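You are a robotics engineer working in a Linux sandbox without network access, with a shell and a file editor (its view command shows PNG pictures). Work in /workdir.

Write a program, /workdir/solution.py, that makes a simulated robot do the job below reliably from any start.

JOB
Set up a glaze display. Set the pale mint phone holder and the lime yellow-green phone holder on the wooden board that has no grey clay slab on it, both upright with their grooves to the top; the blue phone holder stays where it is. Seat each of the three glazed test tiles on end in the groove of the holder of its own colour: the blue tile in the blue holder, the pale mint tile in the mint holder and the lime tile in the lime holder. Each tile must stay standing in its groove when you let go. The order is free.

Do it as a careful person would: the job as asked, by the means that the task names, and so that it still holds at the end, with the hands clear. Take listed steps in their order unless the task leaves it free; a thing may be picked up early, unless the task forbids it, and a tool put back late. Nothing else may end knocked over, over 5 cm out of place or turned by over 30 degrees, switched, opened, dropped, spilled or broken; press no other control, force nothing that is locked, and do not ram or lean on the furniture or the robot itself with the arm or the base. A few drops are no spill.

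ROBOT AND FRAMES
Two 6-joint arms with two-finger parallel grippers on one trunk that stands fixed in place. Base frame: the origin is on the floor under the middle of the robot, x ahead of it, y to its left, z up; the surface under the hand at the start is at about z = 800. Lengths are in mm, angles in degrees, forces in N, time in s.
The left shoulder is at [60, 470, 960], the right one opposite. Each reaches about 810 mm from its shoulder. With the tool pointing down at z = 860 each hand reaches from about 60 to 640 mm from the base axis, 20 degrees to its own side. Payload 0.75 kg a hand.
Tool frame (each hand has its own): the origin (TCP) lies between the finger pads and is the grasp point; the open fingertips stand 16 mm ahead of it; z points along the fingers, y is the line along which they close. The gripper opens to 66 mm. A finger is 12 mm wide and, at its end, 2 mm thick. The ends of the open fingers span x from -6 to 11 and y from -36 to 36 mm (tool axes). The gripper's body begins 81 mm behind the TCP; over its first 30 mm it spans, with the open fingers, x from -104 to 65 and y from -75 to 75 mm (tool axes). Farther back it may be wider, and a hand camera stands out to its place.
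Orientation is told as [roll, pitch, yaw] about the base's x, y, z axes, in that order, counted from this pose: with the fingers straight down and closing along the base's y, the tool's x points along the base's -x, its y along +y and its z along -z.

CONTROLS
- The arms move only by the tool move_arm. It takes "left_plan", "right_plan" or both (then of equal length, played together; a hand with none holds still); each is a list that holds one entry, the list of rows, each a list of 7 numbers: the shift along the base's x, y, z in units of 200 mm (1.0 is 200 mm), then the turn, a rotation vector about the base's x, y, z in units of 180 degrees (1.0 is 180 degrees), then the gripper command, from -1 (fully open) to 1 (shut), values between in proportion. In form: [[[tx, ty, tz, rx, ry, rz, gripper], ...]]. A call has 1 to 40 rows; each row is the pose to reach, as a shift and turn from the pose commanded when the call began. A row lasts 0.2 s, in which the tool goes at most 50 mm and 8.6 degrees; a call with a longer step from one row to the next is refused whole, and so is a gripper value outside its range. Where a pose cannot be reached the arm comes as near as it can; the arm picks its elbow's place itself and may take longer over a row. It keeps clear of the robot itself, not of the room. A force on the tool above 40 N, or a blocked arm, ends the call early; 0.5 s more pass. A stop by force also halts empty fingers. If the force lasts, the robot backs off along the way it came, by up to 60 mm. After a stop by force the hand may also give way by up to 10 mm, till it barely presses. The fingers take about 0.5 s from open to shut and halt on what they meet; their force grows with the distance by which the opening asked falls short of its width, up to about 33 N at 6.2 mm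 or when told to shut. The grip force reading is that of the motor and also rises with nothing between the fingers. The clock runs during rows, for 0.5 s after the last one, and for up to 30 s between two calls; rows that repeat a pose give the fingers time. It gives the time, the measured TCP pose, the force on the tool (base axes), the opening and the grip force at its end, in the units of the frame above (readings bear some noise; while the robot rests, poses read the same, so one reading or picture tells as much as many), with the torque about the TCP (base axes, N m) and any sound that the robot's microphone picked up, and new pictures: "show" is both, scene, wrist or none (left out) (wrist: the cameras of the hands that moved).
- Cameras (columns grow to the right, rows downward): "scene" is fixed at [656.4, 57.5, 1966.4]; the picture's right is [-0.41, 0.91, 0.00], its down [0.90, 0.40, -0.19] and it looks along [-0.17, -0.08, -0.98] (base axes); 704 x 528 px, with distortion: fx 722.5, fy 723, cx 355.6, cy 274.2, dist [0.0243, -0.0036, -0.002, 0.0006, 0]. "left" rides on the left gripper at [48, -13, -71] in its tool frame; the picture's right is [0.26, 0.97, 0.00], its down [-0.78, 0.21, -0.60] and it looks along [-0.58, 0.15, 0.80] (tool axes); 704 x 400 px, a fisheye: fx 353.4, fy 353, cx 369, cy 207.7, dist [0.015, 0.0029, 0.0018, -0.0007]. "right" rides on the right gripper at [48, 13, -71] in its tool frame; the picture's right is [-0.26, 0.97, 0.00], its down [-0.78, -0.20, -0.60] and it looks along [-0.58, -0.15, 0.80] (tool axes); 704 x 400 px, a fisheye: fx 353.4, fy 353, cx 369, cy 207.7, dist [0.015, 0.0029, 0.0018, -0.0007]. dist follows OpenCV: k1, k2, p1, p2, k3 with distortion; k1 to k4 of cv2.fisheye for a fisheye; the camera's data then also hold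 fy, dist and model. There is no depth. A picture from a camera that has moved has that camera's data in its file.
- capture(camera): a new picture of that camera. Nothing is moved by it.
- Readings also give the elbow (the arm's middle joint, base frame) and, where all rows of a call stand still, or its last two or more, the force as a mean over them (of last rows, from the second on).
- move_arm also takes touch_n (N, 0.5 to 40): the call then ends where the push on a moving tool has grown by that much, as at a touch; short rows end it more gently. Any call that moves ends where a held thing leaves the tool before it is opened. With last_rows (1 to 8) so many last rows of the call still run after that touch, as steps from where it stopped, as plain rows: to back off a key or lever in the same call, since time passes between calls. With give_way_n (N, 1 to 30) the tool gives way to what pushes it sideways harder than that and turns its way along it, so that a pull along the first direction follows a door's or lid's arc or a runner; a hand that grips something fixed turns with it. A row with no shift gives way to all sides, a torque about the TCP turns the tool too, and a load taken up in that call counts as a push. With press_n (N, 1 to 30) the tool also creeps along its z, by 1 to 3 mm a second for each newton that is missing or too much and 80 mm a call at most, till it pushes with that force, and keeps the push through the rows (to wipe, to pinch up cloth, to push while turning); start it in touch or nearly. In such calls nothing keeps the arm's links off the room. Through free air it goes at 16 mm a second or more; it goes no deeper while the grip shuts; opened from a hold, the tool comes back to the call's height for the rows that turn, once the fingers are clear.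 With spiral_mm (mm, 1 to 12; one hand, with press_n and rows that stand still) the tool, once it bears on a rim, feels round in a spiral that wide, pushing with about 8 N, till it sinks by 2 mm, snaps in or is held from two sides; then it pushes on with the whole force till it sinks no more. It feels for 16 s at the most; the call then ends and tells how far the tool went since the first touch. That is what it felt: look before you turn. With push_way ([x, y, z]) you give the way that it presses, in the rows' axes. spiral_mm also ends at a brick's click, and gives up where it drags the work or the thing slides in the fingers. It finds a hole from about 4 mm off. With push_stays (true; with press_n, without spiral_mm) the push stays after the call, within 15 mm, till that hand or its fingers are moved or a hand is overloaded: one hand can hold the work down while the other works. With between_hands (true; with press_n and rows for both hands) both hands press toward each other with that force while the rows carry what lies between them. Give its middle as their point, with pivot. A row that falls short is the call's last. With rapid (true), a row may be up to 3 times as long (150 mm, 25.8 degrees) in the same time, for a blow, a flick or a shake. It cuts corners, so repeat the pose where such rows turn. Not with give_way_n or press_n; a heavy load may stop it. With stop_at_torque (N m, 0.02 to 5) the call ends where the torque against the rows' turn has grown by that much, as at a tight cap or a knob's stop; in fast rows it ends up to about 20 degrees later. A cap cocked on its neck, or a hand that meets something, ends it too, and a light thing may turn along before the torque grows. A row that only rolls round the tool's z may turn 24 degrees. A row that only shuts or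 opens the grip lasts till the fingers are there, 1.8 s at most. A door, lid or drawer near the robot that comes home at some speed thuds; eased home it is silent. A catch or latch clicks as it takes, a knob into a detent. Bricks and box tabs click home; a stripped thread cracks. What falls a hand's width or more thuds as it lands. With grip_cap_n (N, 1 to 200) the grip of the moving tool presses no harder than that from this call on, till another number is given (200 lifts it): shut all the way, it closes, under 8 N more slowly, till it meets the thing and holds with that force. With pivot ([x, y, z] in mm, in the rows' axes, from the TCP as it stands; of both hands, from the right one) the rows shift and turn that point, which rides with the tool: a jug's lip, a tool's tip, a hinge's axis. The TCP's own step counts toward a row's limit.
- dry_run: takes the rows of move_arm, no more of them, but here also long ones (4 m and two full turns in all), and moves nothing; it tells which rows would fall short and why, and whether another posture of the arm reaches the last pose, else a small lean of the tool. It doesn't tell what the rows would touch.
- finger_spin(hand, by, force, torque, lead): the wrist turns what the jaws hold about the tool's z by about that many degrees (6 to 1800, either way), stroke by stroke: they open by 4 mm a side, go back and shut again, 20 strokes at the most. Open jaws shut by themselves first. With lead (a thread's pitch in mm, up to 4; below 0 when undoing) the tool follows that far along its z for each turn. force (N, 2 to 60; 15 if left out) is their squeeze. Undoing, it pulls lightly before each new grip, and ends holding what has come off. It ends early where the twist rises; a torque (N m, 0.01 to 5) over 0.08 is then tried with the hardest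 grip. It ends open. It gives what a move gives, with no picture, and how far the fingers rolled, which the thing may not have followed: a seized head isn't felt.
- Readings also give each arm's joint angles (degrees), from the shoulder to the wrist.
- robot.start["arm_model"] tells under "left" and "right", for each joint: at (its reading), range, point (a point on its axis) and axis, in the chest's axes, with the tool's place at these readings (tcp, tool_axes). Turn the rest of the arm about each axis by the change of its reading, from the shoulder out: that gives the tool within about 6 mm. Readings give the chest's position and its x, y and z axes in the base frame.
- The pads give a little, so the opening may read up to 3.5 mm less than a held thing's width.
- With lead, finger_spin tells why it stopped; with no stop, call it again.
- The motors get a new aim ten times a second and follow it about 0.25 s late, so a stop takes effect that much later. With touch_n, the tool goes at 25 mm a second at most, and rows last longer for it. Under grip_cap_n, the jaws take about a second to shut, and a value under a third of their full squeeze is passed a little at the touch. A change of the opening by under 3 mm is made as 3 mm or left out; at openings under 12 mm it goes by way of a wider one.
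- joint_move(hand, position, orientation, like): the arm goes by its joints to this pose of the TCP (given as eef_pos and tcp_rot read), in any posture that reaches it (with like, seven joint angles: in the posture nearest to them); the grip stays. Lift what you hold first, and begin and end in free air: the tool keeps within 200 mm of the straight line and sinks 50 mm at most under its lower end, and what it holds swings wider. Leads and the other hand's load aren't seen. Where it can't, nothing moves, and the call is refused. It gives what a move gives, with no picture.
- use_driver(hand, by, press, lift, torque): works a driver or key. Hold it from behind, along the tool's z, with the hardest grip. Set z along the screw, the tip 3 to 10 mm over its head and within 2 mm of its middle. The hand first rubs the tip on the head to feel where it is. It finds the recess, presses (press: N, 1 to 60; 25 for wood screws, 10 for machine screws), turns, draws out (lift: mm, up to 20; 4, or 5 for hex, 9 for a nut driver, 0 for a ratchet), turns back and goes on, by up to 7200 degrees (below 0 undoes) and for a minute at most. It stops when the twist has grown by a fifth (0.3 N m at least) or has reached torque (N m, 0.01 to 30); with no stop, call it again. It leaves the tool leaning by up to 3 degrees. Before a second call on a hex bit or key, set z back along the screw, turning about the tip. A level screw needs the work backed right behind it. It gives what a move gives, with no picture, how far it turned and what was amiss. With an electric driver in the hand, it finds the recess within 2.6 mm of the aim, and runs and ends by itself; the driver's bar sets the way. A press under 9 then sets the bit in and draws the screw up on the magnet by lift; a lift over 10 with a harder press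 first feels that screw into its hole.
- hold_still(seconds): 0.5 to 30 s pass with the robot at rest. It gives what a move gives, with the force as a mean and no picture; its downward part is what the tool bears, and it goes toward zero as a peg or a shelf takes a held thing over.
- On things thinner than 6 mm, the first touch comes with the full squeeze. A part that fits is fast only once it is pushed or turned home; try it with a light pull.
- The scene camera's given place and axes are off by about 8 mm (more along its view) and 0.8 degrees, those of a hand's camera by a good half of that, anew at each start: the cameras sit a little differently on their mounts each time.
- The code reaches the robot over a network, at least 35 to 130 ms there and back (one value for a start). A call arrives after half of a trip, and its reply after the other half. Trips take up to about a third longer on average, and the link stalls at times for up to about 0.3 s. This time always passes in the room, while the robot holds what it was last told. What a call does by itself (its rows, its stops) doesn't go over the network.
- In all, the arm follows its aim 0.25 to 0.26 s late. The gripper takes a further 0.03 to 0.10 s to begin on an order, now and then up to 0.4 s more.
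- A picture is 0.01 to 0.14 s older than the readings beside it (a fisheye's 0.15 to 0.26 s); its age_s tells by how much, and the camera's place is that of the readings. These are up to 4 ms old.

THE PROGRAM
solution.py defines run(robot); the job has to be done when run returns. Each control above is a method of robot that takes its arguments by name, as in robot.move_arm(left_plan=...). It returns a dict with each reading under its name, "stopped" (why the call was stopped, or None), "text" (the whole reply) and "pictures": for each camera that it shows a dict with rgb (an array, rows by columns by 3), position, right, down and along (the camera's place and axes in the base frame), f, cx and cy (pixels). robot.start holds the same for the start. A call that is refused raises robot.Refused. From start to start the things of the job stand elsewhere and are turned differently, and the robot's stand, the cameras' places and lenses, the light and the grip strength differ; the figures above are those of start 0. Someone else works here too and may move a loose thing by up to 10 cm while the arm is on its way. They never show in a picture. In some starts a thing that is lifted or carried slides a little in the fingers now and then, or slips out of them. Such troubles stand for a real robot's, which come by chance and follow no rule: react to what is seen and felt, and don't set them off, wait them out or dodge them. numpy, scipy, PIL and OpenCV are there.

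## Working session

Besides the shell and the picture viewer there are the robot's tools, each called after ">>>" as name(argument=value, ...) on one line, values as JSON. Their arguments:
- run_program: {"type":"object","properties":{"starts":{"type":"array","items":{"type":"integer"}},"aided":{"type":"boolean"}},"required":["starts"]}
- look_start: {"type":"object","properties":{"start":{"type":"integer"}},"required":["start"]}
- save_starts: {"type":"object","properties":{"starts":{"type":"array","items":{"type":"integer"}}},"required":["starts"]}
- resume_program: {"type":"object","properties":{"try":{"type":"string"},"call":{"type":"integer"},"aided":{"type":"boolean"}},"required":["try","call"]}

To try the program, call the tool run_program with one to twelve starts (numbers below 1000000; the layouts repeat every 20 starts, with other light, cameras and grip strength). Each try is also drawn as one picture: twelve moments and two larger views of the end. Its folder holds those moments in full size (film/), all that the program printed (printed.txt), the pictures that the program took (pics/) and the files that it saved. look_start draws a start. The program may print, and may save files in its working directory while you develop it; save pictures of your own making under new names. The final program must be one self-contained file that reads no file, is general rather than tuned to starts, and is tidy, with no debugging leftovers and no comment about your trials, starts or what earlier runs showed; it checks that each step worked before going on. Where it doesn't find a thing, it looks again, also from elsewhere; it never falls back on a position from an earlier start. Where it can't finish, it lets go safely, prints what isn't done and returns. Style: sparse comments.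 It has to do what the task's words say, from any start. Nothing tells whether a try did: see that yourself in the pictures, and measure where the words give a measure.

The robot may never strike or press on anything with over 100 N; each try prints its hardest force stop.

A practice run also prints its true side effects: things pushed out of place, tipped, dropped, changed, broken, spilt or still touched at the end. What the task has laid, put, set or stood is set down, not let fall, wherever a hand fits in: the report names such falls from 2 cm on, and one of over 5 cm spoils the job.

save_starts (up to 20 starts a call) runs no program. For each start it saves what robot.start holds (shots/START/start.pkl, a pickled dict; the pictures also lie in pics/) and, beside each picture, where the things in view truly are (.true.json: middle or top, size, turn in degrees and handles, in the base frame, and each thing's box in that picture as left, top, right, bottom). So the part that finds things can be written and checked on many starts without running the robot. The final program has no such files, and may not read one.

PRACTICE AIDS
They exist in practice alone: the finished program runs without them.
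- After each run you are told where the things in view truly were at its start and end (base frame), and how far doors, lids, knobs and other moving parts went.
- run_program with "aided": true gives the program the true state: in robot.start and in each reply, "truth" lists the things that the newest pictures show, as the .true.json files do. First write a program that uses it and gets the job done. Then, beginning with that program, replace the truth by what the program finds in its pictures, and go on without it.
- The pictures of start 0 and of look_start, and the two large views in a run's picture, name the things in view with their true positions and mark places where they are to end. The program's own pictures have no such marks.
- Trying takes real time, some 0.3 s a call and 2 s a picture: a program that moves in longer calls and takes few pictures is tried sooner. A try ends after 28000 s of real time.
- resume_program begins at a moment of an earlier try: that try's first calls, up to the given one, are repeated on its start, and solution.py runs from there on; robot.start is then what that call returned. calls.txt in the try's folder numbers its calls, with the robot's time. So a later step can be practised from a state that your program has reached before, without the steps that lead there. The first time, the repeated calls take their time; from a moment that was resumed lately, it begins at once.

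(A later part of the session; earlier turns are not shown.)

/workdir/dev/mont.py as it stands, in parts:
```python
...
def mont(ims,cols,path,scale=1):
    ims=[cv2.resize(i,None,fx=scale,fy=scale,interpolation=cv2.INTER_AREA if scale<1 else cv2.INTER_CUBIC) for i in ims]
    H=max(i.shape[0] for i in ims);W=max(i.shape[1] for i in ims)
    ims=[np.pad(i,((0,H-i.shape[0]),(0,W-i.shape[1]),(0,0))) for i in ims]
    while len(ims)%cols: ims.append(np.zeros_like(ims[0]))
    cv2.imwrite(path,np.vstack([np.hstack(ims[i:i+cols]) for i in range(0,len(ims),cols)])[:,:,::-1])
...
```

```bash
cd /workdir; cat dev/lib.py dev/mont.py dev/gt.py dev/fing.py
```

```text
import numpy as np, cv2, pickle, time
from scipy.spatial.transform import Rotation as Rot
R0=np.diag([-1.,1.,-1.])
def rpy2R(r): return Rot.from_euler('xyz',r,degrees=True).as_matrix()@R0
def R2rpy(R): return Rot.from_matrix(R@R0).as_euler('xyz',degrees=True)
def rv(v): return Rot.from_rotvec(v).as_matrix()
def logR(R): return Rot.from_matrix(R).as_rotvec()
def pose(r,h): return np.array(r[h+'_eef_pos'],float),rpy2R(r[h+'_tcp_rot'])
def camR(p):
    R=np.column_stack([p['right'],p['down'],p['along']]); u,_,vt=np.linalg.svd(R); return u@vt
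def proj_c(p,X):
    X=np.asarray(X,float); k=p['dist']
    if p['model']=='fisheye':
        r=np.hypot(X[...,0],X[...,1])+1e-12; t=np.arctan2(r,X[...,2]); t2=t*t
        d=t*(1+t2*(k[0]+t2*(k[1]+t2*(k[2]+t2*k[3]))))/r
        x,y=X[...,0]*d,X[...,1]*d
    else:
        a,b=X[...,0]/X[...,2],X[...,1]/X[...,2]; r2=a*a+b*b; d=1+r2*(k[0]+r2*(k[1]+r2*k[4]))
        x=a*d+2*k[2]*a*b+k[3]*(r2+2*a*a); y=b*d+k[2]*(r2+2*b*b)+2*k[3]*a*b
    return np.stack([p['f']*x+p['cx'],p['fy']*y+p['cy']],-1)
def proj(p,X,pos=None,R=None):
    if pos is None: pos,R=p['position'],camR(p)
    return proj_c(p,(np.asarray(X,float)-pos)@R)
def rays(p,uv):
    uv=np.asarray(uv,float); k=p['dist']
    x=(uv[...,0]-p['cx'])/p['f']; y=(uv[...,1]-p['cy'])/p['fy']
    if p['model']=='fisheye':
        d=np.hypot(x,y)+1e-12; t=d.copy()
        for _ in range(8):
            t2=t*t; t=d/(1+t2*(k[0]+t2*(k[1]+t2*(k[2]+t2*k[3]))))
        return np.stack([np.sin(t)*x/d,np.sin(t)*y/d,np.cos(t)],-1)
    a,b=x.copy(),y.copy()
    for _ in range(8):
        r2=a*a+b*b; d=1+r2*(k[0]+r2*(k[1]+r2*k[4]))
        a,b=(x-2*k[2]*a*b-k[3]*(r2+2*a*a))/d,(y-k[2]*(r2+2*b*b)-2*k[3]*a*b)/d
    v=np.stack([a,b,np.ones_like(a)],-1); return v/np.linalg.norm(v,axis=-1,keepdims=True)
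def toolR(az,tilt,camlow=True):
    a,t=np.radians([az,tilt]); u=np.array([np.cos(a),np.sin(a),0]); z=u*np.sin(t)-np.array([0,0,np.cos(t)])
    x=-u*np.cos(t)-np.array([0,0,np.sin(t)])
    if not camlow: x=-x
    return np.column_stack([x,np.cross(z,x),z])
class Kin:
    def __init__(s,m,chest):
        s.q0=np.radians(m['at']); s.pt=np.array(m['point'])+chest; s.ax=np.array(m['axis'],float)
        n=np.linalg.norm(s.ax,axis=1); s.ax[n>0]/=n[n>0,None]
        s.tcp=np.array(m['tcp'])+chest; u,_,vt=np.linalg.svd(np.array(m['tool_axes']).T); s.R=u@vt
        s.lim=np.radians(m['range'])
    def fk(s,q):
        R=np.eye(3);t=np.zeros(3);P=[];A=[]
        for i in range(7):
            P.append(R@s.pt[i]+t);A.append(R@s.ax[i])
            Ri=rv(s.ax[i]*(q[i]-s.q0[i])); t=t+R@(s.pt[i]-Ri@s.pt[i]); R=R@Ri
        return R@s.tcp+t,R@s.R,np.array(P),np.array(A)
class Dev:
    def __init__(s,robot):
        s.r=robot; s.last=robot.start; s.log=[('start',robot.start)]; s.g={'left':-1,'right':-1}
    def note(s,tag,r):
        s.last=r; s.log.append((tag,r)); return r
    def go(s,h,p,R,g=None,show=None,tag='',hold=2,step=30,**kw):
        if g is not None: s.g[h]=g
        p0,Ra=pose(s.last,h); d=np.array(p)-p0; w=logR(R@Ra.T)
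        n=int(max(1,np.ceil(np.linalg.norm(d)/step),np.ceil(np.degrees(np.linalg.norm(w))/8)))
        rows=[list(d*min(1,(i+1)/n)/200)+list(w*min(1,(i+1)/n)/np.pi)+[s.g[h]] for i in range(n+hold)]
        if show: kw['show']=show
        r=s.r.move_arm(**{h+'_plan':[rows]},**kw)
        p1,R1=pose(r,h)
        print(tag,h,'t',r['time'],'err',np.round(p1-p,1),np.round(np.degrees(logR(R1@R.T)),1),'F',r[h+'_ft_force'],'w',r[h+'_gripper_width'],r[h+'_grasp_force'],'q',r[h+'_joint angles'],r['stopped'])
        return s.note(tag,r)
    def save(s): pickle.dump(s.log,open('log.pkl','wb'))
JJ=[0,1,3,4,5,6]
def ik(K,p,R,q,it=30):
    q=np.array(q,float)
    for _ in range(it):
        p0,Ra,P,A=K.fk(q); e=np.r_[p-p0,200*logR(R@Ra.T)]
        if np.linalg.norm(e)<1e-3: break
        J=np.array([np.r_[np.cross(A[j],p0-P[j]),200*A[j]] for j in JJ]).T
        d=np.linalg.solve(J.T@J+1*np.eye(6),J.T@e); q[JJ]+=d*min(1,.3/abs(d).max())
    return q
class Dev2(Dev):
    def __init__(s,robot):
        super().__init__(robot); s.c={}
    def jm(s,h,p,R,like=None,tag='jm'):
        kw={} if like is None else {'like':list(like)}
        r=s.r.joint_move(hand=h,position=[float(x) for x in p],orientation=[float(x) for x in R2rpy(R)],**kw); s.c[h]=(np.array(p,float),R); r['cmd']=dict(s.c); return s.note(tag,r)
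    def cmd(s,h,p,R,g=None,show=None,tag='',hold=0,step=30,**kw):
        if g is not None: s.g[h]=g
        p0,Ra=s.c[h]; d=np.array(p)-p0; w=logR(R@Ra.T)
        n=int(max(1,np.ceil(np.linalg.norm(d)/step),np.ceil(np.degrees(np.linalg.norm(w))/8)))
        rows=[list(d*min(1,(i+1)/n)/200)+list(w*min(1,(i+1)/n)/np.pi)+[s.g[h]] for i in range(n+hold)]
        if show: kw['show']=show
        r=s.r.move_arm(**{h+'_plan':[rows]},**kw); s.c[h]=(np.array(p,float),R); r['cmd']=dict(s.c)
        if r['stopped']: print(tag,r['stopped'])
        return s.note(tag,r)
    def still(s,t=1,tag='still'):
        r=s.r.hold_still(seconds=t); r['cmd']=dict(s.c); return s.note(tag,r)
    def cap(s,c,tag='cap'):
        r=s.r.capture(camera=c); r={**s.last,'pictures':r['pictures'],'truth':r.get('truth')}; s.log.append((tag,r)); return r
import sys,pickle,numpy as np,cv2
def mont(ims,cols,path,scale=1):
    ims=[cv2.resize(i,None,fx=scale,fy=scale,interpolation=cv2.INTER_AREA if scale<1 else cv2.INTER_CUBIC) for i in ims]
    H=max(i.shape[0] for i in ims);W=max(i.shape[1] for i in ims)
    ims=[np.pad(i,((0,H-i.shape[0]),(0,W-i.shape[1]),(0,0))) for i in ims]
    while len(ims)%cols: ims.append(np.zeros_like(ims[0]))
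    cv2.imwrite(path,np.vstack([np.hstack(ims[i:i+cols]) for i in range(0,len(ims),cols)])[:,:,::-1])
def lab(im,t):
    im=im.copy(); cv2.putText(im,str(t),(5,20),0,0.7,(255,0,0),2); return im
import sys; sys.path.insert(0,'dev')
from lib import *; from mont import *
from scipy.optimize import least_squares
from scipy.ndimage import map_coordinates
def things(r):
    t=r['truth']; t=t['things'] if isinstance(t,dict) else t
    return {x['name']:x for x in t if 'centre' in x}
def rect(t,z=None,n=12):
    a=np.radians(t['yaw']); u=np.array([np.cos(a),np.sin(a),0]); v=np.array([-u[1],u[0],0]); c=np.array(t['centre'],float)
    c[2]=z if z is not None else t['foot_top_z'][1]
    K=[c+u*t['size'][0]/2*i+v*t['size'][1]/2*j for i,j in((1,1),(-1,1),(-1,-1),(1,-1))]
    P=[];T=[]
    for i in range(4):
        for s in (np.arange(n)+.5)/n: P.append(K[i]*(1-s)+K[(i+1)%4]*s); T.append((K[(i+1)%4]-K[i])/np.linalg.norm(K[(i+1)%4]-K[i]))
    return np.array(P),np.array(T)
def draw(im,uv,col=(255,0,0),r=1):
    for u in uv:
        if abs(u).max()<3000: cv2.circle(im,(int(round(u[0]*8)),int(round(u[1]*8))),int(r*8),col,-1,cv2.LINE_AA,3)
def gtpose(p,T,pos=None,R=None):
    if pos is None: pos,R=p['position'].copy(),camR(p)
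    im=cv2.GaussianBlur(p['rgb'].astype(np.float32),(0,0),0.8); g=im.sum(2)/3
    dark=cv2.dilate(((im.max(2)<85)&(im.max(2)-im.min(2)<22)).astype(np.uint8),np.ones((3,3)))
    dark=cv2.dilate(cv2.morphologyEx(dark,cv2.MORPH_OPEN,np.ones((11,11))),np.ones((7,7)))
    P=[];D=[]
    for k,t in T.items():
        if k in('ware board','slab board'): a,b=rect(t,n=30 if k=='ware board' else 10)
        elif k in('lime test tile','mint test tile') and t['tilt']==0: a,b=rect(t,n=6)
        else: continue
        P.append(a);D.append(b)
    P=np.vstack(P);D=np.vstack(D)
    for w in (30,20,12,8,5,3,3):
        uv=proj(p,P,pos,R); out=np.cross(D,[0,0,1]); t=proj(p,P+D,pos,R)-uv; t/=np.linalg.norm(t,axis=1,keepdims=True); n=np.c_[t[:,1],-t[:,0]]
        n*=np.sign(((proj(p,P+out,pos,R)-uv)*n).sum(1))[:,None]
        s=np.arange(-w,w+.1,.25); S=uv[:,None]+n[:,None]*s[:,None]
        f=lambda I,S:map_coordinates(I,[S[...,1],S[...,0]],order=1,mode='constant',cval=np.nan)
        d=f(g,S-n[:,None]*.7)-f(g,S+n[:,None]*.7); d[~np.isfinite(d)]=0; d[f(dark.astype(float),S)>0]=0
        k=d.argmax(1); ok=(d.max(1)>10)&(k>0)&(k<len(s)-1)
        if ok.sum()<12: return None
        m=S[np.arange(len(S)),k][ok]
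        res=lambda x:((proj(p,P[ok],pos+x[:3],rv(x[3:]/200)@R)-m)*n[ok]).sum(1)
        o=least_squares(lambda x:np.r_[res(x),x*0.02],np.zeros(6),loss='cauchy',f_scale=max(.6,w/6)); pos=pos+o.x[:3]; R=rv(o.x[3:]/200)@R
    return pos,R,np.median(abs(res(np.zeros(6)))),ok.sum(),P
if __name__=='__main__':
    L=pickle.load(open(sys.argv[1],'rb')); T=things(L[0][1]); ims=[]; out={}
    for i,(tag,r) in enumerate(L):
        for h in ('right','left'):
            p=r['pictures'].get(h)
            if p is None or h+'_eef_pos' not in r: continue
            o=gtpose(p,T)
            if o is None: continue
            pos,R,e,n,P=o; im=p['rgb'].copy(); draw(im,proj(p,P),(0,0,255)); draw(im,proj(p,P,pos,R)); ims.append(lab(im,i))
            tp,tR=pose(r,h); Rc=camR(p); out[i,h]=(pos,R)
            tcp=pos+R@Rc.T@(tp-p['position'])
            print(i,h,n,round(e,2),'dcam',np.round(pos-p['position'],1),'dtcp',np.round(tcp-tp,1),'rot',np.round(np.degrees(logR(R@Rc.T)),1),'tool',np.round(tR.T@np.degrees(logR(R@Rc.T)),1),r[h+'_joint angles'])
    mont(ims[6:12],2,'view/a.png'); pickle.dump(out,open(sys.argv[1]+'.gt','wb'))
from gt import *
np.set_printoptions(suppress=True,linewidth=200,precision=2)
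def nominal(h):
    s=1 if h=='right' else -1
    al=np.array([-.577,-.1525*s,.8023]); ri=np.array([-.2555*s,.9668,0]); al/=np.linalg.norm(al); ri-=al*(ri@al); ri/=np.linalg.norm(ri)
    return np.array([48,12.75*s,-70.5]),np.column_stack([ri,np.cross(al,ri),al])
views=[]
for s in range(20):
    st=pickle.load(open(f'shots/{s}/start.pkl','rb'))
    for h in('left','right'): views.append(((s,h),st['pictures'][h],st[h+'_gripper_width']))
for run,s in(('runs/002_start0',0),('runs/004_start1',1)):
    for t,r in pickle.load(open(run+'/log.pkl','rb')):
        if t=='fing':
            for h,p in r['pictures'].items():
                if r[h+'_gripper_width']>10: views.append(((s,h),p,r[h+'_gripper_width']))
keys=sorted({v[0] for v in views})
G=np.array([-3,0,16, 5,0,16, 5,1.5,16, -13,0,-40, 20,14,-25.])
def segs(G,w):
    A,B,B2,C,D=G.reshape(5,3); P=[];T=[];O=[]
    for sg in(1,-1):
        f=lambda X:np.array([X[0],sg*(X[1]+w/2),X[2]]); mid=f(np.array([4,3,-10.]))
        for a,b,ss in((A,C,np.linspace(.03,1,14)),(A,B,np.linspace(.2,.8,4)),(B2,D,np.linspace(.05,.9,14))):
            for s in ss: P.append(f(a+(b-a)*s)); T.append(f(b)-f(a)); O.append(mid)
    T=np.array(T); return np.array(P),T/np.linalg.norm(T,axis=1,keepdims=True),np.array(O)
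def mount(h,m):
    c,R=nominal(h); return c+m[:3],rv(np.radians(m[3:]))@R
def assoc(p,h,w,G,m,W):
    P,T,O=segs(G,w); c,R=mount(h,m); uv=proj(p,P,c,R); t=proj(p,P+T*.1,c,R)-uv; t/=np.linalg.norm(t,axis=1,keepdims=True); n=np.c_[t[:,1],-t[:,0]]
    n*=np.sign(((uv-proj(p,O,c,R))*n).sum(1))[:,None]
    im=p['rgb'].astype(np.float32); g=np.log(cv2.GaussianBlur(im[...,0]*.7+im[...,1]*.3,(0,0),.8)+25)
    s=np.arange(-W,W+.1,.25); S=uv[:,None]+n[:,None]*s[:,None]
    f=lambda I,S:map_coordinates(I,[S[...,1],S[...,0]],order=1,mode='constant',cval=np.nan)
    g2=np.exp(g)
    d=f(g2,S+n[:,None])-f(g2,S-n[:,None]); d[~np.isfinite(d)]=0; d[~(f(g2,S-n[:,None]*3)<95)]=0
    k=d.argmax(1); ok=(d.max(1)>14)&(k>0)&(k<len(s)-1)
    return S[np.arange(len(S)),k],n,ok
M={k:np.zeros(6) for k in keys}
def res1(v,a,G,m):
    (s,h),p,w=v; c,R=mount(h,m); return ((proj(p,segs(G,w)[0],c,R)-a[0])*a[1]).sum(1)[a[2]]
for W in(40,30,20,12,8,5,3,3,3):
    As=[assoc(v[1],v[0][1],v[2],G,M[v[0]],W) for v in views]
    for it in range(3):
        n=15+6*len(keys); H=np.zeros((n,n)); b=np.zeros(n); E=[]
        for v,a in zip(views,As):
            j=15+6*keys.index(v[0]); idx=np.r_[:15,j:j+6]; x=np.r_[G,M[v[0]]]; f=lambda x:res1(v,a,x[:15],x[15:]); r=f(x)
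            J=np.array([(f(x+1e-3*e)-r)/1e-3 for e in np.eye(21)]).T; wt=1/(1+(r/max(.7,W/6))**2)/max(.7,W/6)**2
            H[np.ix_(idx,idx)]+=J.T@(J*wt[:,None]); b[idx]-=J.T@(r*wt); E.append(r)
        pw=np.r_[np.zeros(15),np.tile([1/9,1/9,1/9,1/.09,1/.09,1/.09],len(keys))]; x=np.r_[G,np.concatenate([M[k] for k in keys])]
        H+=np.diag(pw); b-=pw*x; H[:15,:15]+=np.eye(15)*.3
        for i in(11,14): H[i,i]+=1e6
        for i,j in((2,5),(2,8),(3,6),(1,4)): 
            e=np.zeros(n); e[i]=1;e[j]=-1; H+=np.outer(e,e)*1e3; b-=e*(e@x)*1e3
        x=x+np.linalg.solve(H,b); G=x[:15]
        for i,k in enumerate(keys): M[k]=x[15+6*i:21+6*i]
    print(W,np.median(abs(np.concatenate(E))),len(np.concatenate(E)),G)
A=np.array([M[k] for k in keys]); print(A.std(0),A[0::2].mean(0),A[1::2].mean(0)); print(A[:8]); print([round(float(np.median(abs(e))),2) for e in E])
pickle.dump((G,M),open('dev/fing.pkl','wb'))
ims=[]
for v in [views[i] for i in(5,12,-5,-8)]:
    im=(255*(v[1]['rgb']/255.)**.6).astype(np.uint8); draw(im,proj(v[1],segs(G,v[2])[0],*mount(v[0][1],M[v[0]]))); ims.append(im)
mont(ims,2,'view/a.png')
```

View /workdir/start0/pics/000_scene.png

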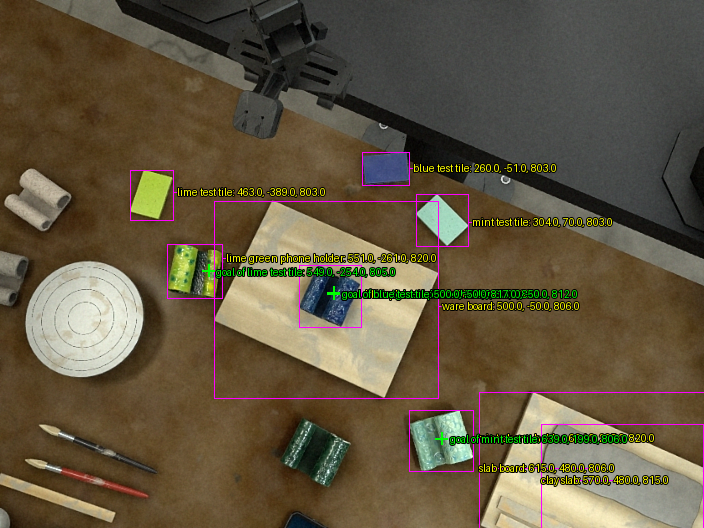

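```bash
cd /workdir; cat > dev/v1.py <<'E'
from gt import *
for run in ('runs/002_start0','runs/003_start0','runs/004_start1'):
    L=pickle.load(open(run+'/log.pkl','rb'))
    print(run,len(L),[(i,t,list(r['pictures'])) for i,(t,r) in enumerate(L) if r['pictures']])
L=pickle.load(open('runs/004_start1/log.pkl','rb'))
print(L[0][1].keys()); print(L[0][1]['truth'][:12]); print({k:v for k,v in L[0][1]['pictures']['right'].items() if k!='rgb'})
print(L[3][1]['text'])
ims=[lab(p['rgb'],i) for i,(t,r) in enumerate(L) for h,p in r['pictures'].items() if h!='scene']
mont(ims[:24],4,'view/a.png',.6)
E
python dev/v1.py
```

```text
runs/002_start0 47 [(0, 'start', ['scene', 'right', 'left']), (1, 'fing', ['right']), (2, 'fing', ['right']), (3, 'fing', ['right']), (4, 'fing', ['right']), (5, 'fing', ['right']), (6, 'fing', ['right']), (8, 'pic', ['scene', 'right']), (10, 'pic', ['scene', 'right']), (12, 'pic', ['scene', 'right']), (14, 'pic', ['scene', 'right']), (16, 'pic', ['scene', 'right']), (18, 'pic', ['scene', 'right']), (20, 'pic', ['scene', 'right']), (22, 'pic', ['scene', 'right']), (24, 'pic', ['scene', 'right']), (26, 'pic', ['scene', 'right']), (28, 'pic', ['scene', 'right']), (30, 'pic', ['scene', 'right']), (32, 'pic', ['scene', 'right']), (34, 'pic', ['scene', 'right']), (36, 'pic', ['scene', 'right']), (38, 'pic', ['scene', 'right']), (40, 'pic', ['scene', 'right']), (42, 'pic', ['scene', 'right']), (44, 'pic', ['scene', 'right']), (46, 'cap', ['right'])]
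runs/003_start0 137 [(0, 'start', ['scene', 'right', 'left']), (88, 'cap', ['right']), (89, 'cap', ['scene']), (118, 'cap', ['right']), (119, 'cap', ['scene']), (125, 'cap', ['left']), (126, 'cap', ['right']), (129, 'cap', ['left']), (130, 'cap', ['right']), (131, 'cap', ['scene']), (134, 'cap', ['left']), (135, 'cap', ['right']), (136, 'cap', ['scene'])]
runs/004_start1 112 [(0, 'start', ['scene', 'right', 'left']), (6, 'fing', ['left']), (7, 'fing', ['right']), (9, 'fing', ['left']), (10, 'fing', ['right']), (12, 'fing', ['left']), (13, 'fing', ['right']), (15, 'fing', ['left']), (16, 'fing', ['right']), (18, 'fing', ['left']), (19, 'fing', ['right']), (21, 'fing', ['left']), (22, 'fing', ['right']), (25, 'view', ['right']), (29, 'view', ['right']), (33, 'view', ['right']), (37, 'view', ['right']), (41, 'view', ['right']), (45, 'view', ['right']), (49, 'view', ['right']), (53, 'view', ['right']), (57, 'view', ['right']), (61, 'view', ['right']), (65, 'view', ['right']), (69, 'view', ['right']), (73, 'view', ['right']), (77, 'view', ['right']), (82, 'view', ['left']), (86, 'view', ['left']), (90, 'view', ['left']), (94, 'view', ['left']), (98, 'view', ['left']), (102, 'view', ['left']), (106, 'view', ['left']), (110, 'view', ['left'])]
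dict_keys(['stopped', 'text', 'time', 'left_eef_pos', 'left_tcp_rot', 'left_ft_force', 'left_wrist_torque', 'left_gripper_width', 'left_grasp_force', 'left_joint angles', 'left_elbow', 'right_eef_pos', 'right_tcp_rot', 'right_ft_force', 'right_wrist_torque', 'right_gripper_width', 'right_grasp_force', 'right_joint angles', 'right_elbow', 'chest position', 'chest axes', 'truth', 'pictures', 'arm_model'])
[{'name': 'mint phone holder', 'centre': [606.0, 252.0, 820.0], 'size': [82.0, 74.0, 40.0], 'yaw': 103.0, 'tilt': 0, 'foot_top_z': [800.0, 840.0]}, {'name': 'ware board', 'top': [500.0, 0.0, 812.0], 'size': [284.0, 204.0], 'yaw': -90.0}, {'name': 'lime green phone holder', 'centre': [525.0, -280.0, 820.0], 'size': [76.0, 76.0, 41.0], 'yaw': 92.0, 'tilt': 0, 'foot_top_z': [800.0, 841.0]}, {'name': 'blue test tile', 'centre': [328.0, -46.0, 803.0], 'size': [75.0, 50.0, 7.0], 'yaw': 7.0, 'tilt': 0, 'foot_top_z': [800.0, 807.0]}, {'name': 'blue phone holder groove', 'top': [500.0, 0.0, 817.0], 'size': [16.0, 90.0], 'yaw': -90.0}, {'name': 'mint test tile', 'centre': [411.0, 238.0, 803.0], 'size': [75.0, 50.0, 7.0], 'yaw': -92.0, 'tilt': 0, 'foot_top_z': [800.0, 807.0]}, {'name': 'mint phone holder groove', 'top': [604.0, 260.0, 806.0], 'size': [16.0, 90.0], 'yaw': 103.0}, {'name': 'lime test tile', 'centre': [265.0, -241.0, 803.0], 'size': [75.0, 50.0, 7.0], 'yaw': 83.0, 'tilt': 0, 'foot_top_z': [800.0, 807.0]}, {'name': 'lime green phone holder groove', 'top': [525.0, -273.0, 805.0], 'size': [18.0, 90.0], 'yaw': 92.0}, {'name': 'needle tool', 'centre': [400.0, 784.0, 805.0], 'size': [149.0, 11.0, 11.0], 'yaw': -90.0, 'tilt': 0, 'foot_top_z': [800.0, 811.0]}, {'name': 'blue phone holder', 'centre': [500.0, 5.0, 830.0], 'size': [76.0, 75.0, 36.0], 'yaw': -90.0, 'tilt': 0, 'foot_top_z':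 [812.0, 848.0]}, {'name': 'ware board', 'centre': [500.0, 0.0, 806.0], 'size': [300.0, 220.0, 12.0], 'yaw': -90.0, 'tilt': 0, 'foot_top_z': [800.0, 812.0]}]
{'position': array([ 287. , -100.6, 1119.5]), 'right': array([ 0.2561,  0.9666, -0.0114]), 'down': array([ 0.7804, -0.1999,  0.5924]), 'along': array([ 0.5702, -0.1607, -0.8056]), 'f': 353.4, 'cx': 369.0, 'cy': 207.7, 'fy': 353.0, 'dist': array([ 0.015 ,  0.0029,  0.0018, -0.0007]), 'model': 'fisheye', 'age_s': 0.181}
time: 7.3
left_eef_pos: [380.4, 400.5, 952.5]
left_tcp_rot: [0.4, -58.3, -10.0]
left_ft_force: [14.0, -4.3, -2.3]
left_wrist_torque: [-0.04, 0.33, -0.04]
left_gripper_width: 65.9
left_grasp_force: 0.1
left_joint angles: [15.0, -23.3, 0.0, 155.5, 24.5, -11.3, -21.4]
left_elbow: [-2.2, 487.0, 1259.0]
right_eef_pos: [379.8, -201.1, 948.8]
right_tcp_rot: [-1.2, -58.5, 20.8]
right_ft_force: [5.4, 8.9, -4.0]
right_wrist_torque: [-0.01, -0.09, -0.25]
right_gripper_width: 65.9
right_grasp_force: 0.1
right_joint angles: [53.1, -1.8, 0.0, 135.9, -104.0, 29.2, 124.3]
right_elbow: [90.1, -430.1, 1262.0]
chest position: [-0.0, 0.0, 960.0]
chest axes: [[1.0, 0.0, 0.0], [0.0, 1.0, 0.0], [0.0, 0.0, 1.0]]
```

View /workdir/view/a.png

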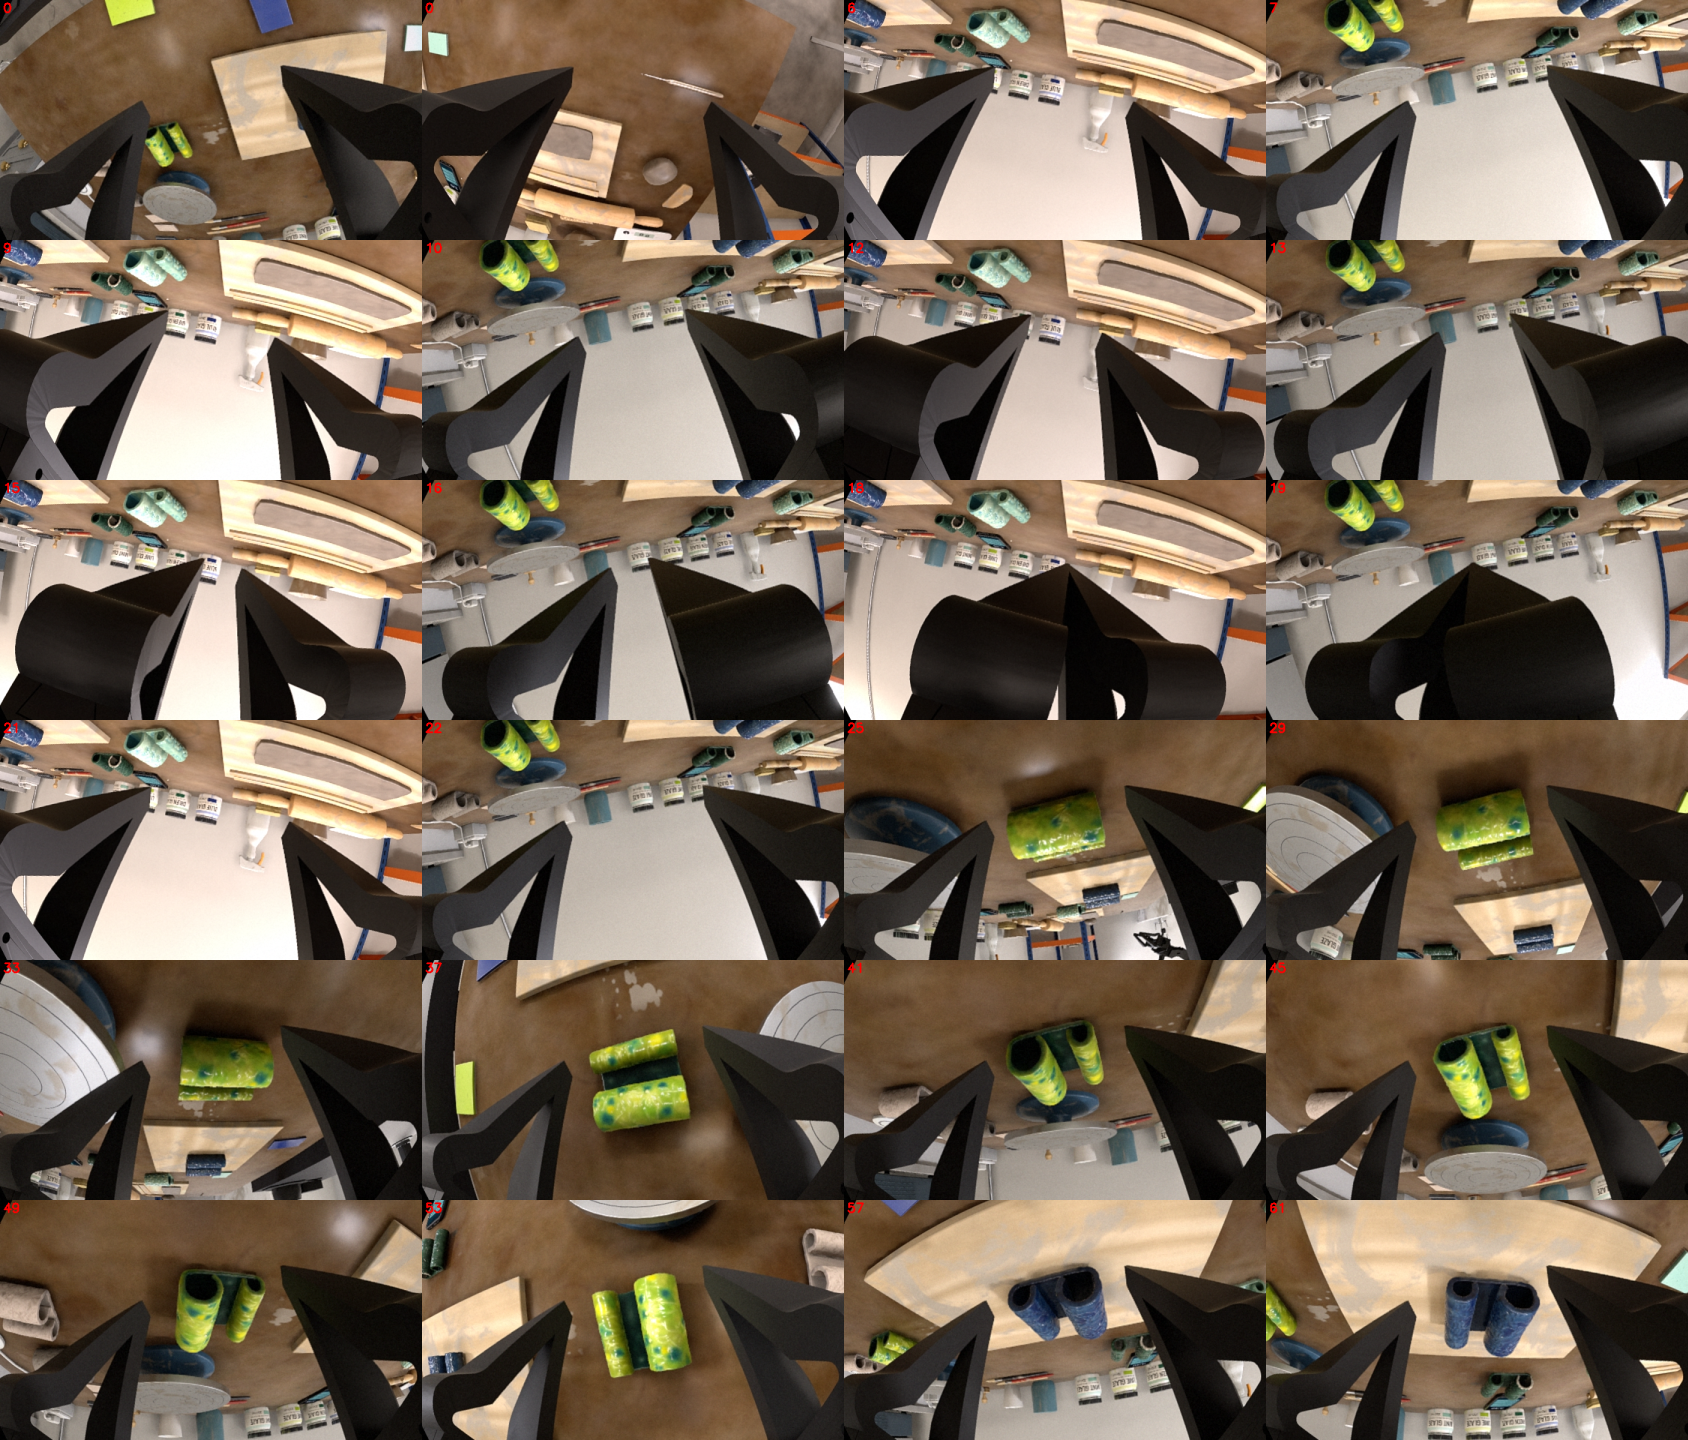

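```bash
cd /workdir; cat > dev/v2.py <<'E'
from gt import *
L=pickle.load(open('runs/004_start1/log.pkl','rb'))
ims=[lab(p['rgb'],i) for i,(t,r) in enumerate(L) for h,p in r['pictures'].items() if h!='scene' and t=='view']
mont(ims[10:22],3,'view/b.png',.8)
for s in range(20):
    import json
    T=json.load(open(f'shots/{s}/pics/000_scene.true.json'))['things']
    T={x['name']:x for x in T if 'centre' in x}
    print(s,' | '.join(f"{k[:1]}{k.split()[-1][0]} {T[k]['centre'][0]:.0f},{T[k]['centre'][1]:.0f},{T[k]['yaw']:.0f}" if k in T else k+' -' for k in ('ware board','lime green phone holder','mint phone holder','blue test tile','lime test tile','mint test tile')))
E
python dev/v2.py
```

```text
0 wb 500,-50,-90 | lh 551,-261,106 | mh 634,205,-51 | bt 260,-51,119 | lt 463,-389,-171 | mt 304,70,67
1 wb 500,0,-90 | lh 525,-280,92 | mh 606,252,103 | bt 328,-46,7 | lt 265,-241,83 | mt 411,238,-92
2 wb 500,0,-90 | lh 526,-364,-146 | mh 579,225,-84 | bt 298,-98,-179 | lt 260,-316,-92 | mt 299,122,94
3 wb 500,0,-90 | lh 559,-253,-93 | mh 529,212,99 | bt 332,-65,137 | lt 422,-337,-16 | mt 363,258,124
4 wb 550,0,-90 | lh 604,-280,159 | mh 619,225,97 | bt 317,0,77 | lt 346,-354,-146 | mt 494,346,10
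5 wb 550,50,-90 | lh 589,-292,-98 | mh 605,329,-114 | bt 331,1,-53 | lt 435,-334,-102 | mt 450,281,83
6 wb 500,0,-90 | lh 496,-328,-77 | mh 551,263,67 | bt 269,-123,121 | lt 350,-333,70 | mt 377,345,82
7 wb 550,0,-90 | lh 591,-271,141 | mh 567,202,176 | bt 357,-60,173 | lt 410,-352,90 | mt 342,153,77
8 wb 500,-50,-90 | lh 541,-313,142 | mh 520,212,-140 | bt 310,-81,92 | lt 292,-218,-76 | mt 291,260,43
9 wb 500,0,-90 | lh 504,-387,123 | mh 633,247,28 | bt 266,46,175 | lt 263,-262,-114 | mt 266,197,-150
10 wb 500,-50,-90 | lh 548,-318,102 | mh 638,209,-128 | bt 321,-77,-12 | lt 397,-362,50 | mt 373,221,-8
11 wb 500,0,-90 | lh 526,-358,164 | mh 632,260,32 | bt 280,-196,-125 | lt 319,-316,-89 | mt 355,376,-166
12 wb 550,-50,-90 | lh 555,-366,178 | mh 600,159,1 | bt 326,-87,-117 | lt 402,-290,-41 | mt 333,95,-40
13 wb 500,0,-90 | lh 501,-321,-7 | mh 597,241,68 | bt 332,-33,158 | lt 298,-246,-8 | mt 306,207,-122
14 wb 500,-50,-90 | lh 530,-312,108 | mh 562,184,39 | bt 276,-170,136 | lt 417,-328,-160 | mt 381,307,-163
15 wb 500,0,-90 | lh 516,-280,11 | mh 499,273,-62 | bt 296,44,132 | lt 393,-235,-128 | mt 300,203,10
16 wb 500,0,-90 | lh 552,-315,12 | mh 540,218,70 | bt 332,58,8 | lt 320,-258,152 | mt 393,279,103
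17 wb 500,50,-90 | lh 529,-320,-17 | mh 579,329,39 | bt 295,92,-172 | lt 268,-193,-152 | mt 407,304,-167
18 wb 500,0,-90 | lh 525,-325,47 | mh 623,272,122 | bt 300,-18,87 | lt 350,-205,-36 | mt 408,290,-147
19 wb 550,0,-90 | lh 586,-254,-104 | mh 587,279,-79 | bt 313,22,107 | lt 492,-356,-147 | mt 392,120,-93
```

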